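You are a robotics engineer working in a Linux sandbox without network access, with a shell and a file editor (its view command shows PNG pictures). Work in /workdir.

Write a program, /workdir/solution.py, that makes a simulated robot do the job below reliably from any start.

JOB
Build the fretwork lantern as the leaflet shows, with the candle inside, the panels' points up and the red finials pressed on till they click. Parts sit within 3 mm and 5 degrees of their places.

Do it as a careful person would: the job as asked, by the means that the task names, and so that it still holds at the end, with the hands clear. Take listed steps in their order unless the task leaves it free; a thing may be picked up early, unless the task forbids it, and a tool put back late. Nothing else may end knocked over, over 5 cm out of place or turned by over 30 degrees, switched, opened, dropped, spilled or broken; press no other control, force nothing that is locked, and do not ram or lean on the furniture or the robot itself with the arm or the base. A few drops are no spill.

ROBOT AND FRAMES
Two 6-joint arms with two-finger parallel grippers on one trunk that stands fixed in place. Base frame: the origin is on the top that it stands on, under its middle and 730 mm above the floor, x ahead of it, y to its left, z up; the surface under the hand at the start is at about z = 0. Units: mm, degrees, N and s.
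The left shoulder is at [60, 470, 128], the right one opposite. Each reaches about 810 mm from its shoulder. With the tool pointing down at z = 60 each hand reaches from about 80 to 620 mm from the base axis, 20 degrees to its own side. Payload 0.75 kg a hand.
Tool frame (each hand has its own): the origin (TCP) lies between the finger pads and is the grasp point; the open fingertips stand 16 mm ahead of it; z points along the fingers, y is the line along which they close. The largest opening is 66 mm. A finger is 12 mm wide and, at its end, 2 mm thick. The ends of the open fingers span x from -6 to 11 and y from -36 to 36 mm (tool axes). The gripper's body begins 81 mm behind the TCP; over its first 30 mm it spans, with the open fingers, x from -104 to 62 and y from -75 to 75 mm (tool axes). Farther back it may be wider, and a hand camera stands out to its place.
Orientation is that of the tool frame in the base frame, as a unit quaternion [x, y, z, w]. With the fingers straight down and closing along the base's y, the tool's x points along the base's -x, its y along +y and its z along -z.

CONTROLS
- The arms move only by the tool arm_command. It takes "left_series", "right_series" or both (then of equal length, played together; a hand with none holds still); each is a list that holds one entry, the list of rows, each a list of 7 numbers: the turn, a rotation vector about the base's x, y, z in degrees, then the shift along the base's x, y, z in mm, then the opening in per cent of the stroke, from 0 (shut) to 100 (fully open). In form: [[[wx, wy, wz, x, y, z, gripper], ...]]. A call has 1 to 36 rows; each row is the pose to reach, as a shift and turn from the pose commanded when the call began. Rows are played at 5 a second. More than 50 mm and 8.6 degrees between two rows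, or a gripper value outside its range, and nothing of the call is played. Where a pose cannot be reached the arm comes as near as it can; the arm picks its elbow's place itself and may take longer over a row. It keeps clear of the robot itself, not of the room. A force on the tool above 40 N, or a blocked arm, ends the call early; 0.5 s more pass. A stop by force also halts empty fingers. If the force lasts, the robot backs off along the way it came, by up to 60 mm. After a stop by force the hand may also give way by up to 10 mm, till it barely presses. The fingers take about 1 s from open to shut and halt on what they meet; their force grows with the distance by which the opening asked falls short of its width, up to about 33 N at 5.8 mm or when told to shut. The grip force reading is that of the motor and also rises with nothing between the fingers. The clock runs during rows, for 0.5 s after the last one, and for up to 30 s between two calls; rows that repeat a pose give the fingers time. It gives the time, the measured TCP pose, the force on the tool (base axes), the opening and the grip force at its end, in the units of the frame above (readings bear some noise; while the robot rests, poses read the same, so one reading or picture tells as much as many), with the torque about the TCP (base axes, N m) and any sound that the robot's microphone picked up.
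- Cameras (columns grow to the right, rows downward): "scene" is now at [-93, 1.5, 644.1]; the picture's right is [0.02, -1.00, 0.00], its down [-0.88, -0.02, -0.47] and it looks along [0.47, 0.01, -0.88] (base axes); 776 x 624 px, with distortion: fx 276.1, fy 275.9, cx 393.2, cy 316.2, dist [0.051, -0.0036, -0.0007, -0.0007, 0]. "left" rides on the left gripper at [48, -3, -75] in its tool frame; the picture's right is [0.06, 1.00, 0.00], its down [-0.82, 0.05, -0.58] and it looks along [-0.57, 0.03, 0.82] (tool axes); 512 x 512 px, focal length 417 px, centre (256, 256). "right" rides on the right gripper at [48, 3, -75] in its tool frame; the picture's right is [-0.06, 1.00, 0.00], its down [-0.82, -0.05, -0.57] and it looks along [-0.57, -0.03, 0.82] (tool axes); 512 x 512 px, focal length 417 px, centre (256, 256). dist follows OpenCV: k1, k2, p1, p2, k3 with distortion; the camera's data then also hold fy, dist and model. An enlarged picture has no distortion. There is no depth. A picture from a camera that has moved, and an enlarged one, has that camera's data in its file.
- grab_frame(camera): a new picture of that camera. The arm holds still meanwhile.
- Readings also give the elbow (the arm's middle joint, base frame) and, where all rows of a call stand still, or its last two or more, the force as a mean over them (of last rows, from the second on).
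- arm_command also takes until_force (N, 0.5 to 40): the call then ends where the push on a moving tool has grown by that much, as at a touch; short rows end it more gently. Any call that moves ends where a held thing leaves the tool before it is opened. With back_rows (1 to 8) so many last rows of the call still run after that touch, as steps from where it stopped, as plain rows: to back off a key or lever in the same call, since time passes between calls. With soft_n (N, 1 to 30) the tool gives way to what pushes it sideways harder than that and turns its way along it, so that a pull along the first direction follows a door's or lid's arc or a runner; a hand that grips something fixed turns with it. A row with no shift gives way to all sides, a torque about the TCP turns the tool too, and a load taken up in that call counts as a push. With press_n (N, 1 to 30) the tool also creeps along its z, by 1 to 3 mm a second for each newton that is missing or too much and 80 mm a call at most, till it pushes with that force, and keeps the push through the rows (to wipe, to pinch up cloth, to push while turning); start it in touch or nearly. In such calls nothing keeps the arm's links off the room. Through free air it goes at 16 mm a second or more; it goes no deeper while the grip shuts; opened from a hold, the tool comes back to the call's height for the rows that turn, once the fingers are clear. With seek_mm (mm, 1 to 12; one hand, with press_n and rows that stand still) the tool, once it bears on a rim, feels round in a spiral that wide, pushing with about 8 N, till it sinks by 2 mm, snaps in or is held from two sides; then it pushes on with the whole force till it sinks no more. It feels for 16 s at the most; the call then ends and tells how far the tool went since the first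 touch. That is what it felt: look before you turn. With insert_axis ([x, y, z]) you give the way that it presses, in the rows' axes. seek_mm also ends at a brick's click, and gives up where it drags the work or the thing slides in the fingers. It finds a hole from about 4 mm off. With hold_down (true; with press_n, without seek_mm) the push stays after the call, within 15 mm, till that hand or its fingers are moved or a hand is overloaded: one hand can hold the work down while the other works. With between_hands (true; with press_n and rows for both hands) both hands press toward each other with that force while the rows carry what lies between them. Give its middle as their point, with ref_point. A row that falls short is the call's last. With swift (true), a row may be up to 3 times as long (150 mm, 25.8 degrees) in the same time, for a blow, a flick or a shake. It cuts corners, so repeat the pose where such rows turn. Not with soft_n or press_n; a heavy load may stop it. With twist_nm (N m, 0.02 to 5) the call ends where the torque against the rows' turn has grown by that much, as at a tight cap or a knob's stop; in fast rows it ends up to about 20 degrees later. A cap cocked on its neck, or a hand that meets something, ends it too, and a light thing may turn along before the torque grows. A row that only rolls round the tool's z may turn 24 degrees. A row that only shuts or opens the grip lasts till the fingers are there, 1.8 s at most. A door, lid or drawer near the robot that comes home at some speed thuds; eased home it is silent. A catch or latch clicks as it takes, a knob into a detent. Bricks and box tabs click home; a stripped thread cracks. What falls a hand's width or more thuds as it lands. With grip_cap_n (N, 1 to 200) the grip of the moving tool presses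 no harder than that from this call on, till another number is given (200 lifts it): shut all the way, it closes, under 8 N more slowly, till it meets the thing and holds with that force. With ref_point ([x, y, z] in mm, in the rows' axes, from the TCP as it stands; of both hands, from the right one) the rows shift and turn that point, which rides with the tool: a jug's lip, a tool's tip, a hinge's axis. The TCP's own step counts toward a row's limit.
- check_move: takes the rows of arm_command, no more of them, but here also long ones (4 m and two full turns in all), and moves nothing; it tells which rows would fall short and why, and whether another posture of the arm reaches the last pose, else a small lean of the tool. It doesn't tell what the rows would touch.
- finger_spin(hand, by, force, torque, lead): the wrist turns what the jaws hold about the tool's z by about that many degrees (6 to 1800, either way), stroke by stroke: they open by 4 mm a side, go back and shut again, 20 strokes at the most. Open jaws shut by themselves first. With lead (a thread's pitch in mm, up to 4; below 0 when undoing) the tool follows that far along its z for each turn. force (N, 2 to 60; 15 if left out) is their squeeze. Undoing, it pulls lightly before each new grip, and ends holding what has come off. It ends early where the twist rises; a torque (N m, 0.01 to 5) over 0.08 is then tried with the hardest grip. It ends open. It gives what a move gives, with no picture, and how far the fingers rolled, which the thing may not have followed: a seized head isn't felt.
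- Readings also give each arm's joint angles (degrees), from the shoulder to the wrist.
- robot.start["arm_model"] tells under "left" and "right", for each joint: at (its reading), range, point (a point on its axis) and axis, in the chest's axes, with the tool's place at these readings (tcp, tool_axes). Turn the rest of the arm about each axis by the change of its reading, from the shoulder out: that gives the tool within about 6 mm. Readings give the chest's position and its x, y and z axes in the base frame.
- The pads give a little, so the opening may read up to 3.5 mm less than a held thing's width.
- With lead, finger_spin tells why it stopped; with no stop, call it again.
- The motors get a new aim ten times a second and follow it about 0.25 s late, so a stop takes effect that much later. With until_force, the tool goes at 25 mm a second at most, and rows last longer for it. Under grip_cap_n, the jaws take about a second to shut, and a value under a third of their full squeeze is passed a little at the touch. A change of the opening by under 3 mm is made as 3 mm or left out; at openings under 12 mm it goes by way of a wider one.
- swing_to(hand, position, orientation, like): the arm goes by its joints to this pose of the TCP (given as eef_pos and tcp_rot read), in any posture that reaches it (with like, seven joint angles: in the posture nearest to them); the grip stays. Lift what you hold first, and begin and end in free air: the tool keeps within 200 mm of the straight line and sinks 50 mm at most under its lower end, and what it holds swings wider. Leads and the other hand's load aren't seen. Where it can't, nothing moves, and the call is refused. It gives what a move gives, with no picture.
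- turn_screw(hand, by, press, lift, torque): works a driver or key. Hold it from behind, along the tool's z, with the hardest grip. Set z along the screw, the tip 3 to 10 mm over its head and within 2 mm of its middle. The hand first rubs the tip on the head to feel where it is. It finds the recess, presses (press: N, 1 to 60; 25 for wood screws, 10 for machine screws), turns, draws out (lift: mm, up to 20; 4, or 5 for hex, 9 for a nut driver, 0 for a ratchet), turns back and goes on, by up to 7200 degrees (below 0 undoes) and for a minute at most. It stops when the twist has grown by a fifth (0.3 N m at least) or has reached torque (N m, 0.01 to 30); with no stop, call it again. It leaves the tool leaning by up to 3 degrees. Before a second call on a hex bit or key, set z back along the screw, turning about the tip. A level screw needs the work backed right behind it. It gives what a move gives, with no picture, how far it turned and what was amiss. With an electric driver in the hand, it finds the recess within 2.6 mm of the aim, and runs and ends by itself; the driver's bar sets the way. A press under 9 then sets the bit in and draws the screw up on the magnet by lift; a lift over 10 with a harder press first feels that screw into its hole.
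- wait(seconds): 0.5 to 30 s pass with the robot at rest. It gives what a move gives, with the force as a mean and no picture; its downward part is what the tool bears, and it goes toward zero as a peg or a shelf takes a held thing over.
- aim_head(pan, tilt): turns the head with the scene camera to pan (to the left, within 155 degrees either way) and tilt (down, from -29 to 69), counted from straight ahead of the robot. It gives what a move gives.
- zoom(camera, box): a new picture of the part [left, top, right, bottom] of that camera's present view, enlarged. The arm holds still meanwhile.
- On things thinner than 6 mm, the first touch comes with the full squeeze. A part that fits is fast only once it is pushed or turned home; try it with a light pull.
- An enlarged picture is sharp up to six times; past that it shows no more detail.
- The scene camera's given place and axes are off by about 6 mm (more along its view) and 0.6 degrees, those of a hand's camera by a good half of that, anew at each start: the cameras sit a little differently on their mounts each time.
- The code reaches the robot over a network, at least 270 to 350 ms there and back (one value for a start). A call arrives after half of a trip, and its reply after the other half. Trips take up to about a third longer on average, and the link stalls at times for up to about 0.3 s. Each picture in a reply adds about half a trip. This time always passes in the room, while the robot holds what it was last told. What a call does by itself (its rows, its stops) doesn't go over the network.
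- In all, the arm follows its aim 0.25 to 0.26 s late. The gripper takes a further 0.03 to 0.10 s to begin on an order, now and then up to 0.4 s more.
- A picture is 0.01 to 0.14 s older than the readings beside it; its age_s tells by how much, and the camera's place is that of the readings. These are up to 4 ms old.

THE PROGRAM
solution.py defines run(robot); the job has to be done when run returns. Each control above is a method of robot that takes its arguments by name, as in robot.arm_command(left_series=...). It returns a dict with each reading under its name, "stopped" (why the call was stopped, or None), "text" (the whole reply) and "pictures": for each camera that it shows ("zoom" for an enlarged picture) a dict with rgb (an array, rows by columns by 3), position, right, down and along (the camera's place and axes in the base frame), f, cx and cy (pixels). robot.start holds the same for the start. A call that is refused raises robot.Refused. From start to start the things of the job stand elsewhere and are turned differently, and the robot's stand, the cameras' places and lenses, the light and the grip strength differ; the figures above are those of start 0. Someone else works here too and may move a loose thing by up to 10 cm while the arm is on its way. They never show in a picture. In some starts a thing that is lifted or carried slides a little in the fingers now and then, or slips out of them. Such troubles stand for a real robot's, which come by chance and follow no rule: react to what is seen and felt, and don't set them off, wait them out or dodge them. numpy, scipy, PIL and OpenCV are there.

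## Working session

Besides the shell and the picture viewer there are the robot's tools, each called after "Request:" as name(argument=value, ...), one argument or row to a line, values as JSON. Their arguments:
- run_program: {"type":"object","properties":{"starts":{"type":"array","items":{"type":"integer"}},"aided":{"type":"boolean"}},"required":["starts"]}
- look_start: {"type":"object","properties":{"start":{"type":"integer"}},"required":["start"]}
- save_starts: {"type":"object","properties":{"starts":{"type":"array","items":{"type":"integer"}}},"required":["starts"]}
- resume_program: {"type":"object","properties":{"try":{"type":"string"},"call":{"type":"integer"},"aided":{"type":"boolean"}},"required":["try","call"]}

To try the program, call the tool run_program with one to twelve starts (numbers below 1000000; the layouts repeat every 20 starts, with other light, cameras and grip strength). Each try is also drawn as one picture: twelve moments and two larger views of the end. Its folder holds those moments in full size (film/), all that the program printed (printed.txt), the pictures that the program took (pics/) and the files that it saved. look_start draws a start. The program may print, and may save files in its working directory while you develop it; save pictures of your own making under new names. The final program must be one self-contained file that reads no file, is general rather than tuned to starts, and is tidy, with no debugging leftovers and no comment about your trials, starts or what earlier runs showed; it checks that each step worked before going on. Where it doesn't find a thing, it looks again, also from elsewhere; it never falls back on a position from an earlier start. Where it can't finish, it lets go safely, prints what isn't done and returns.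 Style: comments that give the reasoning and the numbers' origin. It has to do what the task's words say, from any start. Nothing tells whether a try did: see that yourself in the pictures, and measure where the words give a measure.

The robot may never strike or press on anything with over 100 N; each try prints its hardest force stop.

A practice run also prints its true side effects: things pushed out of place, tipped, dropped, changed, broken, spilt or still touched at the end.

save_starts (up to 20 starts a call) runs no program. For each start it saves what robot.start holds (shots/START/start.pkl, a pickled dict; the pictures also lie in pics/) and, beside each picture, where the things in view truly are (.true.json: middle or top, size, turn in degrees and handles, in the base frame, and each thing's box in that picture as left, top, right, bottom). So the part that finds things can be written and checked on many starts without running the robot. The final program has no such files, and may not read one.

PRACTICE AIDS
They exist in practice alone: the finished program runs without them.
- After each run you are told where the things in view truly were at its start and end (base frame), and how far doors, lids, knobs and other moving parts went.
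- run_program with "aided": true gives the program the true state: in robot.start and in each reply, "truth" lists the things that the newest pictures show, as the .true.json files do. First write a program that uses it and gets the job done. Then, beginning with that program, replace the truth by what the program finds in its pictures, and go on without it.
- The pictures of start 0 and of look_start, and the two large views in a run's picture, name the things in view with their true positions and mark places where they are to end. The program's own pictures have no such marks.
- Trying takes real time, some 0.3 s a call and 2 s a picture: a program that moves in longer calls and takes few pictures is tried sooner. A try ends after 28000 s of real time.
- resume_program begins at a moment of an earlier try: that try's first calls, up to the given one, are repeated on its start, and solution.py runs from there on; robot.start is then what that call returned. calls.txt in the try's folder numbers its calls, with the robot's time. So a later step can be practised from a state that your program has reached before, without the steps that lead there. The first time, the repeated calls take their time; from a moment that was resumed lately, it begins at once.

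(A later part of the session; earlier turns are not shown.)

```bash
cd /workdir; cat /tmp/sh1.py; echo ------; cat /tmp/fly2.py; echo ------; cat /tmp/fly10.py; echo -----; cat dev/t_tumble.py; echo ----; cat dev/t_run.py; echo ----; cat dev/common.py; cat dev/cp.py
```

```text
__name__='x'
exec(open('/tmp/fly2.py').read())
job=cp('/workdir/runs/061_start2017/cp_install5.pkl')
print([(t.kind.name,brief(t.pose)) for t in job.things])
post=job.loose(POST)[0]
for P in [frame([222-5.7,255-55,10],rot_z(84))@frame(R=ON_SIDE), frame([222+5.7,255+55,10],rot_z(-96))@frame(R=ON_SIDE), frame([226,200,10],rot_z(90))@frame(R=ON_SIDE)]:
    post.pose,post.rest=P,POST.rests[1]
    print('gap',job.gaps(apply(post.pose,POST.cloud),job.solids(but=[post])).min())
    t=time.time(); S=job.shoves(post); print(np.array(S)[:12],time.time()-t)
    for s in S[:4]:
        t=time.time(); r=job.stroke(post,s); print(s,r and (r[0].name,brief(r[1]),round(180-tilt_of(r[1]))),time.time()-t)
    for name,holds in (('along',[((0,0,z),b,l,0.) for z in range(10,100,10) for b in QUARTERS for l in (-120,-105,-90,-75,-60,60,75,90,105,120)]),):
        for tight in (False,True):
            p=make_plan(job.ready,job.solids(but=[post]),post,12,[frame([400,100,0])@POST.tipped(90)],12,holds,tight); print(name,tight,p and p.cost)
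------
exec(open('/workdir/dev/cp.py').read())
import glob,time
def setup(f):
    job=cp(f)
    if job.on_site(3): return None
    job.things=[t for t in job.things if not (t.kind.round and job.in_the_way(t,job.site))]
    plan=job.plan(job.foot,[job.site],12) or job.plan(job.foot,[job.site],12,None,True)
    if not plan: return None
    arm=plan.arm
    for o in job.arms: o.q=o.joints_for(frame([250,-430*o.side,260],pointing(0)))
    arm.q=arm.readings(shifted(job.foot.pose@plan.turn@plan.grasp,12*UP)); arm.load=job.foot; arm.hold=inv(plan.grasp); arm.opening=38; arm.asked=0
    return job,arm,arm.readings(shifted(plan.goal,12*UP)@plan.grasp)
def top(job,arm,path,title):
    im=np.full((420,520,3),255,np.uint8); px=lambda p:np.c_[260-p[:,1]*.55,370-p[:,0]*.55].astype(np.int32)
    for s,T in job.solids():
        c=apply(T,s.corners); h=c[:,2].max()
        if h>200: c=c[c[:,2]<100]
        cv2.fillConvexPoly(im,cv2.convexHull(px(c)),(80,80,80) if h>60 else (200,200,200))
    for k,q in enumerate(path):
        P=apply(arm.tool_at(q)@arm.hold,FOOT.cloud); h=P[:,2].min()
        if k%3==0 or k==len(path)-1: cv2.polylines(im,[cv2.convexHull(px(P))],True,(255,0,0) if h>70 else (0,160,0),1)
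    cv2.putText(im,title,(5,20),0,.6,(0,0,0)); return im
if __name__=='__main__':
    ims=[]
    for f in ('056_start145','056_start151','057_start155','057_start156','057_start159','057_start153'):
        f=glob.glob('/workdir/runs/05*_'+f.split('_')[1]+'/cp_find_kit0.pkl')[-1]
        job,arm,q=setup(f); ims.append(top(job,arm,job.room(arm).route(q),f.split('/')[3]+' '+arm.name))
    save('/tmp/fly.png',ims)
------
__name__='x'
exec(open('/tmp/fly2.py').read())
for run in ('061_start2015','063_start2045'):
  job,arm,q=setup(glob.glob('/workdir/runs/%s/cp_find_kit0.pkl'%run)[-1]); arm.load=arm.hold=None
  wide=reaching((0, (64 + RECESS_RADIUS) / 2, FOOT_TOP - 4.0), (0, 180), LEANS[:11] + (15, -15,25,-25))
  print(run)
  for y in range(300,50,-40):
    row=[]
    for x in range(-30,130,30):
        s=''
        for yaw in range(0,90,22):
            job.foot.pose=frame([x,y,0],rot_z(yaw))
            if job.gaps(apply(job.foot.pose,FOOT.cloud),job.solids(but=[job.foot])).min()<0: s+=' '; continue
            s+='o' if job.plan(job.foot,[job.site],12,None,True) else 'w' if job.plan(job.foot,[job.site],12,wide,True) else 'X'
        room=Room(arm,job.solids(but=[job.foot]),0.0); best=None
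        for lean in (0,10,20,30,38,45,51,56):
            for sg in (1,-1):
                R,point=pointing(0,sg*lean),TIP+(5.5*sg*np.sign(lean),0,0)
                pr,pose=best_station(room,FINIAL,[frame([x+12,y,0])],frame(18*UP-R@point,R),15,tight=True)
                if pose is not None and best is None: best=lean
        row.append(s+' %4s'%best)
    print(y,'|'.join(row))
-----
def run(robot):
    job=begin(robot,Job)
    rng=np.random.default_rng(int(abs(robot.start['left_eef_pos'][0]*10)))
    for step in (job.find_foot, job.find_kit, job.place_foot): job.insist(step)
    def move(f,poses):
        holds=f.kind.holds+steep_holds(f.kind)
        for _ in range(4):
            if not f.sure: job.examine(f)
            plan=job.plan(f,poses,12,holds) or job.plan(f,poses,12,holds,True)
            if not plan: log('NO INJECTION PLAN'); return False
            log('INJECT',f.kind.name,plan.arm.name,round(plan.cost,1),round(180-tilt_of(plan.grasp)),plan.grasp[:3,1].round(1),brief(plan.goal),plan.goal[:3,2].round(2))
            if job.take(plan,12):
                job.set_down(plan.arm,plan.goal); return True
    def through(kind,pos):
        goals, rise = [shifted(job.foot.pose @ kind.seats[0], kind.proud * UP)], job.rise(kind) - kind.proud
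        things=[min(job.needed(kind),key=lambda t:norm(t.pose[:2,3]-pos[0]))]
        arm=job.busy or job.fetch(things,goals,rise)
        goal=job.station(arm,goals,rise)
        job.go(arm, arm.joints_for(shifted(goal, (rise+15) * UP) @ inv(arm.hold)))
        job.see_load(arm,[arm.look()],0.5); log('ARRIVED',difference(arm.carried,shifted(goal,(rise+15)*UP)))
        job.put_back(arm)
    try:
        for kind in (FINIAL,CUP,FINIAL):
            try:
                f=job.loose(kind)[rng.integers(len(job.loose(kind)))]
                goals=[job.foot.pose@kind.seats[0]]
                side,head=job.tipped_poses(f,goals,30,[90,180])
                if not move(f,side): continue
                if kind is CUP:
                    for _ in range(3):
                        if move(f,head): break
                        if not move(f,side[rng.permutation(len(side))[:12]]): break
                else:
                    T=[frame([x,y,0],rot_z(a))@kind.tipped(90) for x,y,a in ((60,-170,90),(67,-178,128),(41,-170,-86),(47,118,-56),(85,-230,129),(36,-176,-125),(48,-161,50),(33,-236,72),(58,-114,-90))]
                    T=[t for t in T if job.gaps(t[None,:3,3],job.solids(but=[f]))[0]>45]
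                    for k in rng.permutation(len(T))[:4]:
                        if move(f,[T[k]]): break
            except Trouble as e:
                log('INJECTION TROUBLE',e); job.recover()
                if job.busy: job.put_back(job.busy)
            pos=[f.pose[:2,3].copy()]
            if f in job.things: job.forget(f)
            job.use(None); job.locate(); log('RIGHTING')
            log('RESULT',job.insist(through,kind,pos))
    finally:
        job.finish(); log('END cpu',time.process_time())
----
def run(robot):
    job=begin(robot,Job)
    try: job.build()
    finally:
        job.finish(); log('END cpu',time.process_time())
----
# ---- development helpers ----
import pickle,time,sys,os
np.set_printoptions(precision=2,suppress=True,linewidth=200)
class Counted:
    def __init__(s,robot,n=0): s.__dict__.update(r=robot,n=n,start=robot.start,Refused=robot.Refused,clock=0.)
    def __getattr__(s,k):
        def call(**a):
            s.n+=1; r=getattr(s.r,k)(**a); s.clock=r.get('clock',s.clock)
            odd=[l for l in r['text'].split('\n') if not l.startswith(('left_','right_','chest','head','clock','left joints allow','right joints allow','stops so far'))] if k not in('zoom','grab_frame') else []
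            if odd or r['stopped']: log('   !',k,r['stopped'],odd)
            s.last=r
            return r
        return call
ROBOT=[None]
def log(*a):
    with open('log.txt','a') as f: print('%d %.0f'%(ROBOT[0].n,ROBOT[0].clock),*a,file=f)
class Pk(pickle.Pickler):
    def persistent_id(s,o):
        if isinstance(o,Counted): return 'robot'
        if isinstance(o,Kind): return o.name
        if isinstance(o,Rest): return [(k.name,i) for k in KIT for i,r in enumerate(k.rests+k.leanings) if r is o][0]
        if isinstance(o,type) and o.__name__ in globals() and globals()[o.__name__] is o: return '#'+o.__name__
class Un(pickle.Unpickler):
    def persistent_load(s,i):
        K={k.name:k for k in KIT}
        return ROBOT[0] if i=='robot' else (K[i[0]].rests+K[i[0]].leanings)[i[1]] if isinstance(i,tuple) else globals()[i[1:]] if i[0]=='#' else K[i]
def checkpoint(job,name):
    with open('cp_%s.pkl'%name,'wb') as f: Pk(f).dump((ROBOT[0].n,job))
    log('checkpoint',name)
def begin(robot,cls):
    ROBOT[0]=Counted(robot)
    if robot.start['clock']>0:
        n,job=Un(open(open('/workdir/dev/resume.txt').read().strip(),'rb')).load(); ROBOT[0].n=n
        return job
    return cls(ROBOT[0])
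def brief(T): return np.r_[T[:3,3],to_rotvec(T[:3,:3])].round(1).tolist()
_overview=overview
def overview(robot):
    v=_overview(robot); pickle.dump(dict(rgb=cv2.imencode('.png',v.rgb)[1],position=v.pose[:3,3],right=v.pose[:3,0],down=v.pose[:3,1],along=v.pose[:3,2],f=v.f,cx=v.centre[0]+.5,cy=v.centre[1]+.5),open('ov%d.pkl'%ROBOT[0].n,'wb')); return v
_fit_pose=fit_pose
FITS=[]
_vi=View.__init__
def _v(self,p):
    _vi(self,p); self.n=ROBOT[0].n
View.__init__=_v
DRAW=[True]
def fit_pose(views,shape,guess,sigma,others=(),tries=1500):
    f=_fit_pose(views,shape,guess,sigma,others,tries)
    if views[0].rgb.shape[1]<1000:
        name=next((k.name for k in KIT if k.shape is shape),'lantern'); each=[]
        for v in views:
            m=Matches(v,shape,f.pose,others,np.eye(6)*1e-3)
            if not m.count: each.append('-'); continue
            hit=((np.abs(m.offset)<2*np.hypot(.55,.1*m.scale)[:,None])&(m.strength>.25)).any(axis=1)
            each.append('%d:%d/%d'%(v.n,hit.sum(),m.count))
            if not DRAW[0] or (name=='lantern' and np.ndim(sigma)==1 and sigma[2]<.1): continue
            if not hasattr(v,'drawn'): v.drawn=cv2.resize(v.rgb,None,fx=1.5,fy=1.5,interpolation=cv2.INTER_CUBIC)
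            for u,h in zip(m.uv,hit): cv2.circle(v.drawn,tuple(int(x) for x in np.round(((u+.5)*1.5-.5)*16)),16,(0,255,255) if h else (255,0,255),-1,cv2.LINE_AA,4)
            os.makedirs('fit',exist_ok=True); cv2.imwrite('fit/%04d.jpg'%v.n,v.drawn[...,::-1])
        with open('fits.txt','a') as o: print(views[0].n,name,'%.2f'%f.support,*each,'moved',difference(f.pose,guess),'sd',f.sigma,file=o)
    return f
_play=Arm.play
def _p(self,aims):
    try: _play(self,aims)
    finally:
        with open('plays.txt','a') as f: print(ROBOT[0].n,self.side,*self.aim.round(3),*self.q.round(3),*self.reply[self.name+'_wrist_force'],*self.reply[self.name+'_torque'],file=f)
Arm.play=_p
exec(open('/workdir/dev/load.py').read())
def brief(T): return np.r_[T[:3,3],yaw_of(T)].round().astype(int).tolist()
def log(*a): print(*a)
class Un(pickle.Unpickler):
    def persistent_load(s,i):
        K={k.name:k for k in KIT}
        return None if i=='robot' else (K[i[0]].rests+K[i[0]].leanings)[i[1]] if isinstance(i,tuple) else globals()[i[1:]] if i[0]=='#' else K[i]
    def find_class(s,m,n):
        return globals()[n] if n in globals() and isinstance(globals()[n],type) and m not in('numpy','builtins') and not m.startswith('numpy') else super().find_class(m,n)
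def cp(path): return Un(open(path,'rb')).load()[1]
def pic(R,n):
    a=cv2.imread(R+'fit/%04d.jpg'%n); s=lambda im:cv2.resize(im,(32,32),interpolation=cv2.INTER_AREA).astype(float)
    fs=sorted(glob.glob(R+'pics/*.png')); fs=[f for f in fs if n-20<int(f.split('/')[-1].split('_')[0])<n*1.4+20]
    return min(fs,key=lambda f:np.abs(s(cv2.imread(f))-s(a)).mean())
```

```bash
cd /workdir; cat src/h_plan.py; sed -n 120,210p src/c_parts.py
```

```text
# ----------------------------------------------------------------------------
# Planning: which arm takes a part and how, and by what way it gets there.
# ----------------------------------------------------------------------------
class Thing:
    """A part of the kit. Once built in, it moves with the foot: seat is its pose in the foot's frame,
    and place is what that should be. home is where it was last taken from.
    It is done once it has been seen in its place, or has clicked there.
    tried are the arms and grasps with which it has been gone for where it is.
    Unless it is sure, it may rest otherwise than it seems to."""

    def __init__(self, kind, pose, rest, sure=True):
        self.kind, self.pose, self.rest, self.sure = kind, pose, rest, sure
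        self.seat = self.place = self.home = None
        self.done, self.tried = False, []

    def solids(self):
        return self.kind.shape.placed(self.pose)

    @property
    def tumbled(self):
        return tilt_of(self.pose) > 10


BACK_OFF = 45.0         # the hand looks at a part from this far back, and leaves it that way
SWEEP = np.array([8.0, 9.0, 7.5, 3.5, 4.5, 2.0])        # mm that the hand sweeps for a degree of each joint, at most
FINGER_POINTS = np.vstack([piece.surface(step) for piece, step in zip(FINGER, (4.0, 8.0))])
BODY_POINTS = np.vstack([piece.surface(11.0) for piece in HAND_BODY])
# The head's mast, which leans back, and the arms' own bases with their plates.
STAND = [(Solid(np.vstack([ring(46, 0), ring(34, 60), ring(25, 450, (-110, 0))])), frame())] + [
    (Solid(np.vstack([ring(r, z) for r, z in profile])), frame([60, y, 0]))
    for y in (470, -470) for profile in (((118, 0), (118, 14)), ((80, 0), (80, 80), (60, 170)))]


class Room:
    """Tells how much room an arm has, with its fingers at some opening and maybe a part in them."""

    def __init__(self, arm, solids, opening, load=None, hold=None):
        self.arm = arm
        self.planes = [np.c_[s.planes[:, :3] @ T[:3, :3].T, s.planes[:, 3] - s.planes[:, :3] @ T[:3, :3].T @ T[:3, 3]]
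                       for s, T in solids]
        corners = [apply(T, s.corners) for s, T in solids]
        self.low, self.high = np.array([c.min(axis=0) for c in corners]), np.array([c.max(axis=0) for c in corners])
        finger = FINGER_POINTS + (0, opening / 2, 0)
        self.points = np.vstack([finger, finger * (1, -1, 1), BODY_POINTS])
        # The fingertips are known best; farther up the hand, up to 6 mm are kept in reserve.
        self.reserve = np.clip((10 - self.points[:, 2]) / 15, 0, 6)
        if load is not None:
            self.points = np.vstack([self.points, apply(hold, load.cloud)])
            self.reserve = np.r_[self.reserve, np.zeros(len(load.cloud))]
        self.reserve = np.r_[self.reserve, np.full(8, 45.0)]        # the forearm's half thickness

    def at(self, q, enough):
        """The least gap at these readings; any gap over enough counts as enough."""
        elbow, wrist, tool = self.arm.links(q + self.arm.errors[:6])
        points = np.vstack([apply(tool, self.points), np.linspace(wrist, 0.6 * elbow + 0.4 * wrist, 8)])
        points += self.arm.errors[12:]
        gap = min(enough, (points[:, 2] - self.reserve).min())
        low, high = points - (self.reserve + enough)[:, None], points + (self.reserve + enough)[:, None]
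        for k in np.flatnonzero(((self.low < high.max(axis=0)) & (self.high > low.min(axis=0))).all(axis=1)):
            near = ((low < self.high[k]) & (high > self.low[k])).all(axis=1)
            if near.any():
                planes = self.planes[k]
                gap = min(gap, ((points[near] @ planes[:, :3].T + planes[:, 3]).max(axis=1) - self.reserve[near]).min())
        return gap

    def along(self, T, way, margin):
        """The least gap, up to 8 mm, as the tool moves from T by way; below zero where that takes a joint
        within margin of its limit."""
        path = self.arm.readings(np.array([shifted(T, way * t) for t in np.linspace(1, 0, 2 + int(norm(way) / 12))]))
        return min(self.at(q, 8.0) for q in path) if self.arm.allows(path, margin).all() else -99.0

    def way_out(self, q, margin, give, low):
        """Joint angles from q to where the arm has margin to spare: straight up, or else back along the fingers,
        as nearly as the joints allow; to stay low, also aslant to any side. A tight gap may shrink by give."""
        T, least = self.arm.tool_at(q), min(self.at(q, margin), 3.0) - give
        others = ([rot_z(a) @ (0.8, 0, 0.6) for a in TWELFTHS] if low else
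                  [-T[:3, 2], unit(UP + unit(self.arm.shoulder - T[:3, 3]))])
        for way in (UP, *others):
            path = [q]
            for far in range(10, 70 if low else 300, 10):
                gap = self.at(path[-1], margin)
                if gap >= margin:
                    return path
                path.append(np.clip(self.arm.readings(shifted(T, far * way)), Arm.LOW - 1, Arm.HIGH + 1))
                if gap < least or not np.abs(path[-1] - path[-2]).max() < 7:        # too long for a row, or too far
                    break
        return None

    def is_clear(self, a, b, margin):
        steps = int(np.abs(b - a) @ SWEEP / max(margin, 12)) + 2
        order = sorted(np.linspace(0, 1, steps + 1)[1:-1], key=lambda t: abs(t - 0.5) * 7 % 1)
        return all(self.at(a + (b - a) * t, margin) >= 0.9 * margin for t in order)

    def postures(self, a, b, margin, low):
        """Random postures round the way from a to b. In low ones the hand leans as it does at either end, or in a
        narrow pass by up to 20 degrees more; and it keeps off the mast, beside which the robot would not let it rise."""
        if low:
            A, B = self.arm.tool_at(a), self.arm.tool_at(b)
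            count, most = (3000, 20) if margin < 14 else (700, 0)
            draws = RANDOM.uniform((0, -60, -10, -120, -120, 0), (1, 60, most, 120, 120, 35), (count, 6))
            poses = np.array([frame((A + t * (B - A))[:3, 3] + shift,
                                    rot_y(max(lean, 0)) @ rot_z(yaw) @ (A if t < 0.5 else B)[:3, :3])
                              for t, yaw, lean, *shift in draws])
            drawn = self.arm.readings(poses[lengths(poses[:, :2, 3]) > 120])
            return drawn[self.arm.allows(drawn, 1.0)]
        drawn = a + (b - a) * RANDOM.uniform(-0.1, 1.1, (120, 1)).clip(0, 1)
        drawn += RANDOM.normal(size=(120, 6)) * (9, 10, 12, 0, 10, 0)
        drawn[:, 1] -= RANDOM.uniform(0, 18, 120)       # the shoulder lifts the hand over things
        return np.clip(drawn, Arm.LOW + 1, Arm.HIGH - 1)

    def vias(self, a, b, margin, low):
        """Postures to pass on the way from a to b: the shortest way through a web of random ones."""
        if self.is_clear(a, b, margin):
            return [a, b]
        nodes = np.array([a, b] + [q for q in self.postures(a, b, margin, low) if self.at(q, margin + 5) >= margin + 5])
        cost = (lengths((nodes[:, None] - nodes[None]) * SWEEP) + 60.0) ** (1.5 if low else 1)     # short legs stay low
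        checked = set()
        for _ in range(1000 if low else 250):
            distance, before = dijkstra(cost, indices=1, return_predecessors=True)
            if not np.isfinite(distance[0]):
                break
            way = [0]
            while way[-1] != 1:
                way.append(before[way[-1]])
            for i, j in zip(way, way[1:]):
                if (i, j) not in checked and not self.is_clear(nodes[i], nodes[j], margin):
                    cost[i, j] = cost[j, i] = np.inf
                    break
                checked.add((i, j))
            else:
                return list(nodes[way])
        return None

    def route(self, q):
        """Rows of joint angles from where the arm is to q: up, across and down, with as much room as can be had.
        A part that stays on the table goes round the tall things, not over them: should it slip, it won't fall far."""
        ways = [(24.0, 1.0, False), (14.0, 1.0, False), (7.0, 1.0, False), (7.0, 6.0, False)]
        if self.arm.load and max(self.arm.tool[2, 3], self.arm.tool_at(q)[2, 3]) < 90:
            ways[:0] = [(24.0, 1.0, True), (14.0, 1.0, True), (10.0, 1.0, True)]
        for margin, give, low in ways:
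            up, down = self.way_out(self.arm.q, margin, give, low), self.way_out(q, margin, 1.0, low)
            vias = self.vias(up[-1], down[-1], margin, low) if up and down else None
            if vias:
                self.used = (margin, low, len(up), len(down), len(vias))  # dev
                if low and (len(vias) > 2 or margin < 24): log('   low way', *self.used)  # dev
                across = [row for a, b in zip(vias, vias[1:]) for row in self.arm.between(a, b, pace=1.4 * margin + 2)]
                return up[1:] + across + down[-2::-1]
        raise Trouble(f"the {self.arm.name} arm has no free way there")


def strain(arm, poses, rise, margin=2.0):
    """A price on tool poses near the joints' limits, where the arm is stretched or clumsy, at the pose itself
    and rise above it. Poses with the palm within 190 mm of the arm's own base are often refused."""
    prices = []
    for T in (poses, shifted(poses, rise * UP)):
        q = arm.readings(T)
        waist, _, elbow, roll, bend, spin = np.moveaxis(q, -1, 0)
        palm = lengths(T[..., :3, 3] - 80 * T[..., :3, 2] - (arm.shoulder - 28 * UP))
        # Each term is how far a comfortable value is passed, over what costs one.
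        over = [(waist - 68) / 5.5, (48 - elbow) / 13, (abs(roll) - 80) / 24.5, (30 - bend) / 12, (bend - 112) / 11,
                (abs(spin) - 140) / 17.5, (195 - palm) / 12]
        price = (np.maximum(over, 0) ** 2).sum(axis=0)
        possible = arm.allows(q, margin) & ((T[..., 2, 2] < -0.45) | (T[..., 2, 3] > 65))     # else the table is met
        prices.append(np.where(possible, price + (roll / 150) ** 2 + (spin / 250) ** 2, np.inf))
    return np.maximum(*prices)


def grasps(holds):
    """The tool's poses in a part's frame, each with its price.
    A leaning fingertip is raised so that its corner goes no lower."""
    for point, bearing, lean, price, *roll in holds:
        R, a = pointing(bearing, lean, *roll), np.radians(lean)
        yield frame(np.add(point, (4.0 * abs(np.cos(a)) + 5.5 * abs(np.sin(a))) * UP) - R @ PAD, R), price


def fingertip(lean):
    """The pose of a tool with shut fingers whose lowest point is at the origin, and that point in the tool frame."""
    R, point = pointing(0, lean), TIP + (5.5 * np.sign(lean), 0, 0)
    return frame(-R @ point, R), point


def steep_holds(kind):
    """Further holds, from the side and from below, for a part that has tumbled: all in which the fingers miss it."""
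    finger = FINGER_POINTS + (0, kind.width / 2 + 1.5, 0)
    both = np.vstack([finger, finger * (1, -1, 1)])
    holds = [((0, 0, kind.waist - 5.5), bearing, lean, 0.0) for bearing in sorted({hold[1] for hold in kind.holds})
             for lean in range(-165, 181, 15) if kind.waist and not -60 < lean < 60]
    if kind is FINIAL:          # about as long as it is thick, it can also be pinched from end to end
        holds.append(((0, 0, FINIAL_HEIGHT / 2 - 4.0), 0, 0, 2.0, 90))
    return [hold for hold, (grasp, _) in zip(holds, grasps(holds))
            if all(solid.distance(apply(inv(T) @ grasp, both)).min() > 0 for solid, T in kind.shape.solids)]


def turned(kind, poses):
    """For each pose, all those in which the part looks the same."""
    return np.array(poses)[:, None] @ np.array([frame(R=rot_z(a)) for a in kind.turns])


def handling(arms, kind, poses, rise, margin=2.0):
    """The price of having a part at each of these poses, for every arm and grasp, whatever stands round it.
    The prices at both ends of a move add up to the move's."""
    poses = turned(kind, poses)
    return np.array([strain(arm, poses @ grasp, rise, margin).min(axis=1) + price / 2
                     for arm in arms for grasp, price in grasps(kind.holds)]).T


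def best_station(room, kind, poses, grasp, rise, limit=np.inf, tight=False):
    """Of a part's poses, the one at which this grasp comes cheapest, and its price. The hand must be free there,
    and to move along its fingers and straight up by rise; coming near to what is under its tips costs nothing.
    A plan keeps some margin. A tight one uses that up, as when the part is already held, or can't be had otherwise."""
    poses = turned(kind, poses).reshape(-1, 4, 4)
    least, margin = (-3.0, 0.0) if tight else (0.3, 2.0)
    prices, best = strain(room.arm, poses @ grasp, rise, margin), (limit, None)
    for k in np.argsort(prices):
        if prices[k] >= best[0]:
            break
        gap = room.at(room.arm.readings(poses[k] @ grasp), 8.0)
        if gap > least:
            T = shifted(poses[k] @ grasp, 5 * UP)
            gap = min(room.along(T, -BACK_OFF * T[:3, 2], margin / 2), room.along(T, (rise - 5) * UP, margin / 2))
        if gap > least and prices[k] + (8.0 - gap) / 3 < best[0]:
            best = (prices[k] + (8.0 - gap) / 3, poses[k])
    return best


class Plan:
    """Which arm takes a thing, which turn of it is counted from, the tool's pose in that frame, and where it goes."""

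    def __init__(self, thing, arm, turn, grasp, goal, cost):
        self.thing, self.arm, self.turn, self.grasp, self.goal, self.cost = thing, arm, turn, grasp, goal, cost


def make_plan(arms, solids, thing, lift, goals, rise, holds=None, tight=False):
    """The cheapest way to take a thing, lift it, and lower it from rise to one of goals; None if there is none."""
    kind, best = thing.kind, Plan(thing, None, None, None, None, 99.0)
    rooms = [Room(arm, solids, kind.opening) for arm in arms]
    # A camera's error may put a thing a few millimetres into the table.
    start = shifted(thing.pose, max(-apply(thing.pose, kind.cloud)[:, 2].min(), 0) * UP)
    for (grasp, price), room in itertools.product(grasps(holds or kind.holds), rooms):
        price += 2.0 * sum(arm is room.arm and np.allclose(grasp, other) for arm, other in thing.tried)
        here, source = best_station(room, kind, [start], grasp, lift, best.cost - price, tight)
        if source is not None:
            there, goal = best_station(room, kind, goals, grasp, rise, best.cost - price - here)
            if goal is not None:
                best = Plan(thing, room.arm, inv(start) @ source, grasp, goal, price + here + there)
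    return best if best.arm else None
    and the fingers let go of it proud above them.
    """

    def __init__(self, name, shape, tone, core, rests, turns, holds, width, seats, entry,
                 tips=((0, 0, 0),), proud=0.0, waist=None):
        self.name, self.shape, self.tone, self.core = name, shape, np.float32(tone), np.array(core)
        self.rests, self.turns, self.holds, self.width, self.waist = rests, list(turns), holds, width, waist
        self.seats, self.entry, self.tips, self.proud = seats, entry, np.array(tips, float), proud
        self.count, self.round = len(seats), len(self.turns) > 4
        self.opening = width + 14.0         # the fingers pass 7 mm from it on either side
        self.cloud = np.vstack([solid.surface(7.0) for solid, _ in shape.solids])
        self.radius = lengths(self.cloud[:, :2]).max()
        self.standing = next((rest for rest in rests if np.allclose(rest.pose, frame())), None)
        # A part that has fallen may also lean on something.
        if self.round:
            self.leanings = [Rest(T[:3, :3], T[2, 3] + 2, range(0, 360, 45), 4.0, 12.0)
                             for T in map(self.tipped, range(30, 180, 30))]
        else:
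            self.leanings = [Rest(rest.pose[:3, :3], rest.pose[2, 3] + 8, rest.yaws, 8.0, 8.0)
                             for rest in rests if not rest.rack]

    def tipped(self, tilt):
        """The part's pose on the table, tipped over by so many degrees."""
        return frame(-(self.cloud @ rot_y(tilt)[2]).min() * UP, rot_y(tilt))

    def rights_itself(self, tilt):
        """Whether the part falls back on its base when it is let go of at this tilt, with 3 mm to spare."""
        points, middle = self.cloud @ rot_y(tilt).T, rot_y(tilt) @ self.core.mean(axis=0)
        return tilt == 0 or points[points[:, 2].argmin(), 0] > middle[0] + 3


FLAT, ON_SIDE, ON_HEAD = np.eye(3), rot_y(90), rot_y(180)
QUARTERS, TWELFTHS, ALL_ROUND = range(0, 360, 90), range(0, 360, 30), range(0, 360, 15)
LEANS = (0, 10, -10, 20, -20, 30, -30, 38, -38, 45, -45, 51, 56)    # beyond these the hand meets the table
EAVES = FOOT_TOP + POST_BODY
PLATE = np.vstack([ring(34, 0, n=8), [(*c, 0) for c in square(55) + [(56, 0), (0, 56), (-56, 0), (0, -56)]]])


def four(*place):
    return [frame(R=rot_z(a)) @ frame(place) for a in QUARTERS]


def reaching(point, bearings=(0,), leans=LEANS, price=0.0):
    """Holds in which the fingertips reach to a point of the part, with the hand's camera at these bearings.
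    They reach as far down as they can, since a part may slide in the fingers."""
    return [(point, bearing, lean, price + (lean / 22) ** 2) for lean in leans for bearing in bearings]


# The foot and the roof are wider than the fingers open, so they are pinched between their edge and their hole.
FOOT = Kind("foot", make_foot(), (0.46, -0.28, 0.3), PLATE + 20 * UP,
            rests=[Rest(FLAT, 0, range(0, 90, 10), height=2.5)], turns=QUARTERS,
            holds=reaching((0, (64 + RECESS_RADIUS) / 2, FOOT_TOP - 4.0), (0, 180), LEANS[:9] + (15, -15, 25, -25)),
            width=64 - RECESS_RADIUS, seats=[frame()], entry=0.0)
CUP = Kind("cup", make_cup(), (0.42, -0.76, 0.1), np.vstack([ring(17, 7, n=8), ring(7, 4, n=4)]),
           rests=[Rest(FLAT, 0, [0]), Rest(ON_SIDE, 23, TWELFTHS), Rest(ON_HEAD, 14, [0])], turns=ALL_ROUND,
           holds=reaching((0, 0, 6.0)), width=46.0, waist=7.0,
           seats=[frame([0, 0, FOOT_TOP - RECESS_DEPTH])], entry=RECESS_DEPTH, proud=1.5)
CANDLE = Kind("candle", make_candle(), (0.58, -0.6, 0.6), np.vstack([ring(13, z, n=6) for z in (6, 32)]),
              rests=[Rest(FLAT, 0, [0]), Rest(ON_SIDE, 19, TWELFTHS)],
              turns=ALL_ROUND, holds=reaching((0, 0, 17.0)), width=38.0, waist=19.0,
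              seats=[frame([0, 0, FOOT_TOP - RECESS_DEPTH + 3])], entry=11.0)
POST = Kind("post", make_post(), (0.23, -0.17, 0.38),
            [(x, y, z) for z in (5, 35, 70, 100) for x, y in square(6.5)] + [(0, 0, 115)],
            rests=[Rest(FLAT, 20, TWELFTHS, rack=box((-27, 27), (-27, 27), (-20, -0.5)))]
            + [Rest(ON_SIDE @ rot_z(a), 10, range(0, 360, 15)) for a in QUARTERS]
            + [Rest(FLAT, TENON, TWELFTHS)],
            turns=[0], holds=reaching((0, 0, 76.0), QUARTERS), width=20.0, waist=70.0,
            seats=four(PITCH, PITCH, FOOT_TOP), entry=TENON, tips=[(0, 0, -TENON)])
# A panel stands in its rack with the point of its fretwork up. Its holds are those that fit between two posts.
PANEL = Kind("panel", make_panel(), (0.4, -0.29, -0.4), [(x, 0, z) for x in (-35, 0, 35) for z in (25, 50, 75, 99)],
             rests=[Rest(FLAT, 4, range(0, 180, 12), 1.5, 2.0, rack=box((-51, 51), (-28, 28), (-4, 16))),
                    Rest(rot_x(90), 2, range(0, 360, 12))], turns=(0, 180),
             holds=reaching((-15, 0, 72.0), leans=(0, -10, -20)) + reaching((-15, 0, 60.0), leans=[-10], price=0.1)
             + reaching((-15, 0, 82.0), leans=(-20, -30, -38), price=0.5)
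             + reaching((-4, 0, 72.0), leans=[10], price=0.5),
             width=4.0, seats=four(0, PITCH, FOOT_TOP), entry=POST_BODY, tips=[(-PANEL_HALF, 0, 0), (PANEL_HALF, 0, 0)])
ROOF = Kind("roof", make_roof(), (0.46, -0.28, 0.3), PLATE + 8 * UP,
            rests=[Rest(FLAT, 12, range(0, 90, 10), 3.0, 2.0, rack=box((-50, 50), (-50, 50), (-12, -7))),
                   Rest(FLAT, 0, range(0, 90, 10), 4.0, 4.0)], turns=QUARTERS,
            holds=[hold for z, price in ((-3.0, 0), (1.5, 2))
                   for hold in reaching((0, (62 + ROOF_HOLE) / 2, z), (0, 180), LEANS[:7], price)],
            width=62 - ROOF_HOLE, seats=[frame([0, 0, EAVES])], entry=PIN, tips=[(*c, 0) for c in CORNERS])
FINIAL = Kind("finial", make_finial(), (1.2, 0.17, 0.35), np.vstack([ring(6, z, n=4) for z in (6, 17)]),
              rests=[Rest(FLAT, 0, [0]), Rest(ON_SIDE, 11, TWELFTHS), Rest(ON_HEAD, 24, [0])], turns=ALL_ROUND,
              holds=reaching((0, 0, 2.5)), width=22.0, waist=11.0,
              seats=four(PITCH, PITCH, EAVES + ROOF_THICK), entry=PIN - ROOF_THICK, proud=1.8)
COWL = Kind("cowl", make_cowl(), (0.35, -0.62, 0.1), np.vstack([ring(24, 10, n=8), ring(13, 17, n=4), [(0, 0, 30)]]),
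            rests=[Rest(FLAT, 0, [0]), Rest(rot_y(131), 29.5, TWELFTHS, 1.5, 3.0)],      # upset, on knob and rim
            turns=ALL_ROUND, holds=reaching((0, 0, 22.0)), width=15.0, waist=32.0,
            seats=[frame([0, 0, EAVES + ROOF_THICK - 7])], entry=7.0)
KIT = (FOOT, CUP, CANDLE, POST, PANEL, ROOF, FINIAL, COWL)      # in the leaflet's order
```

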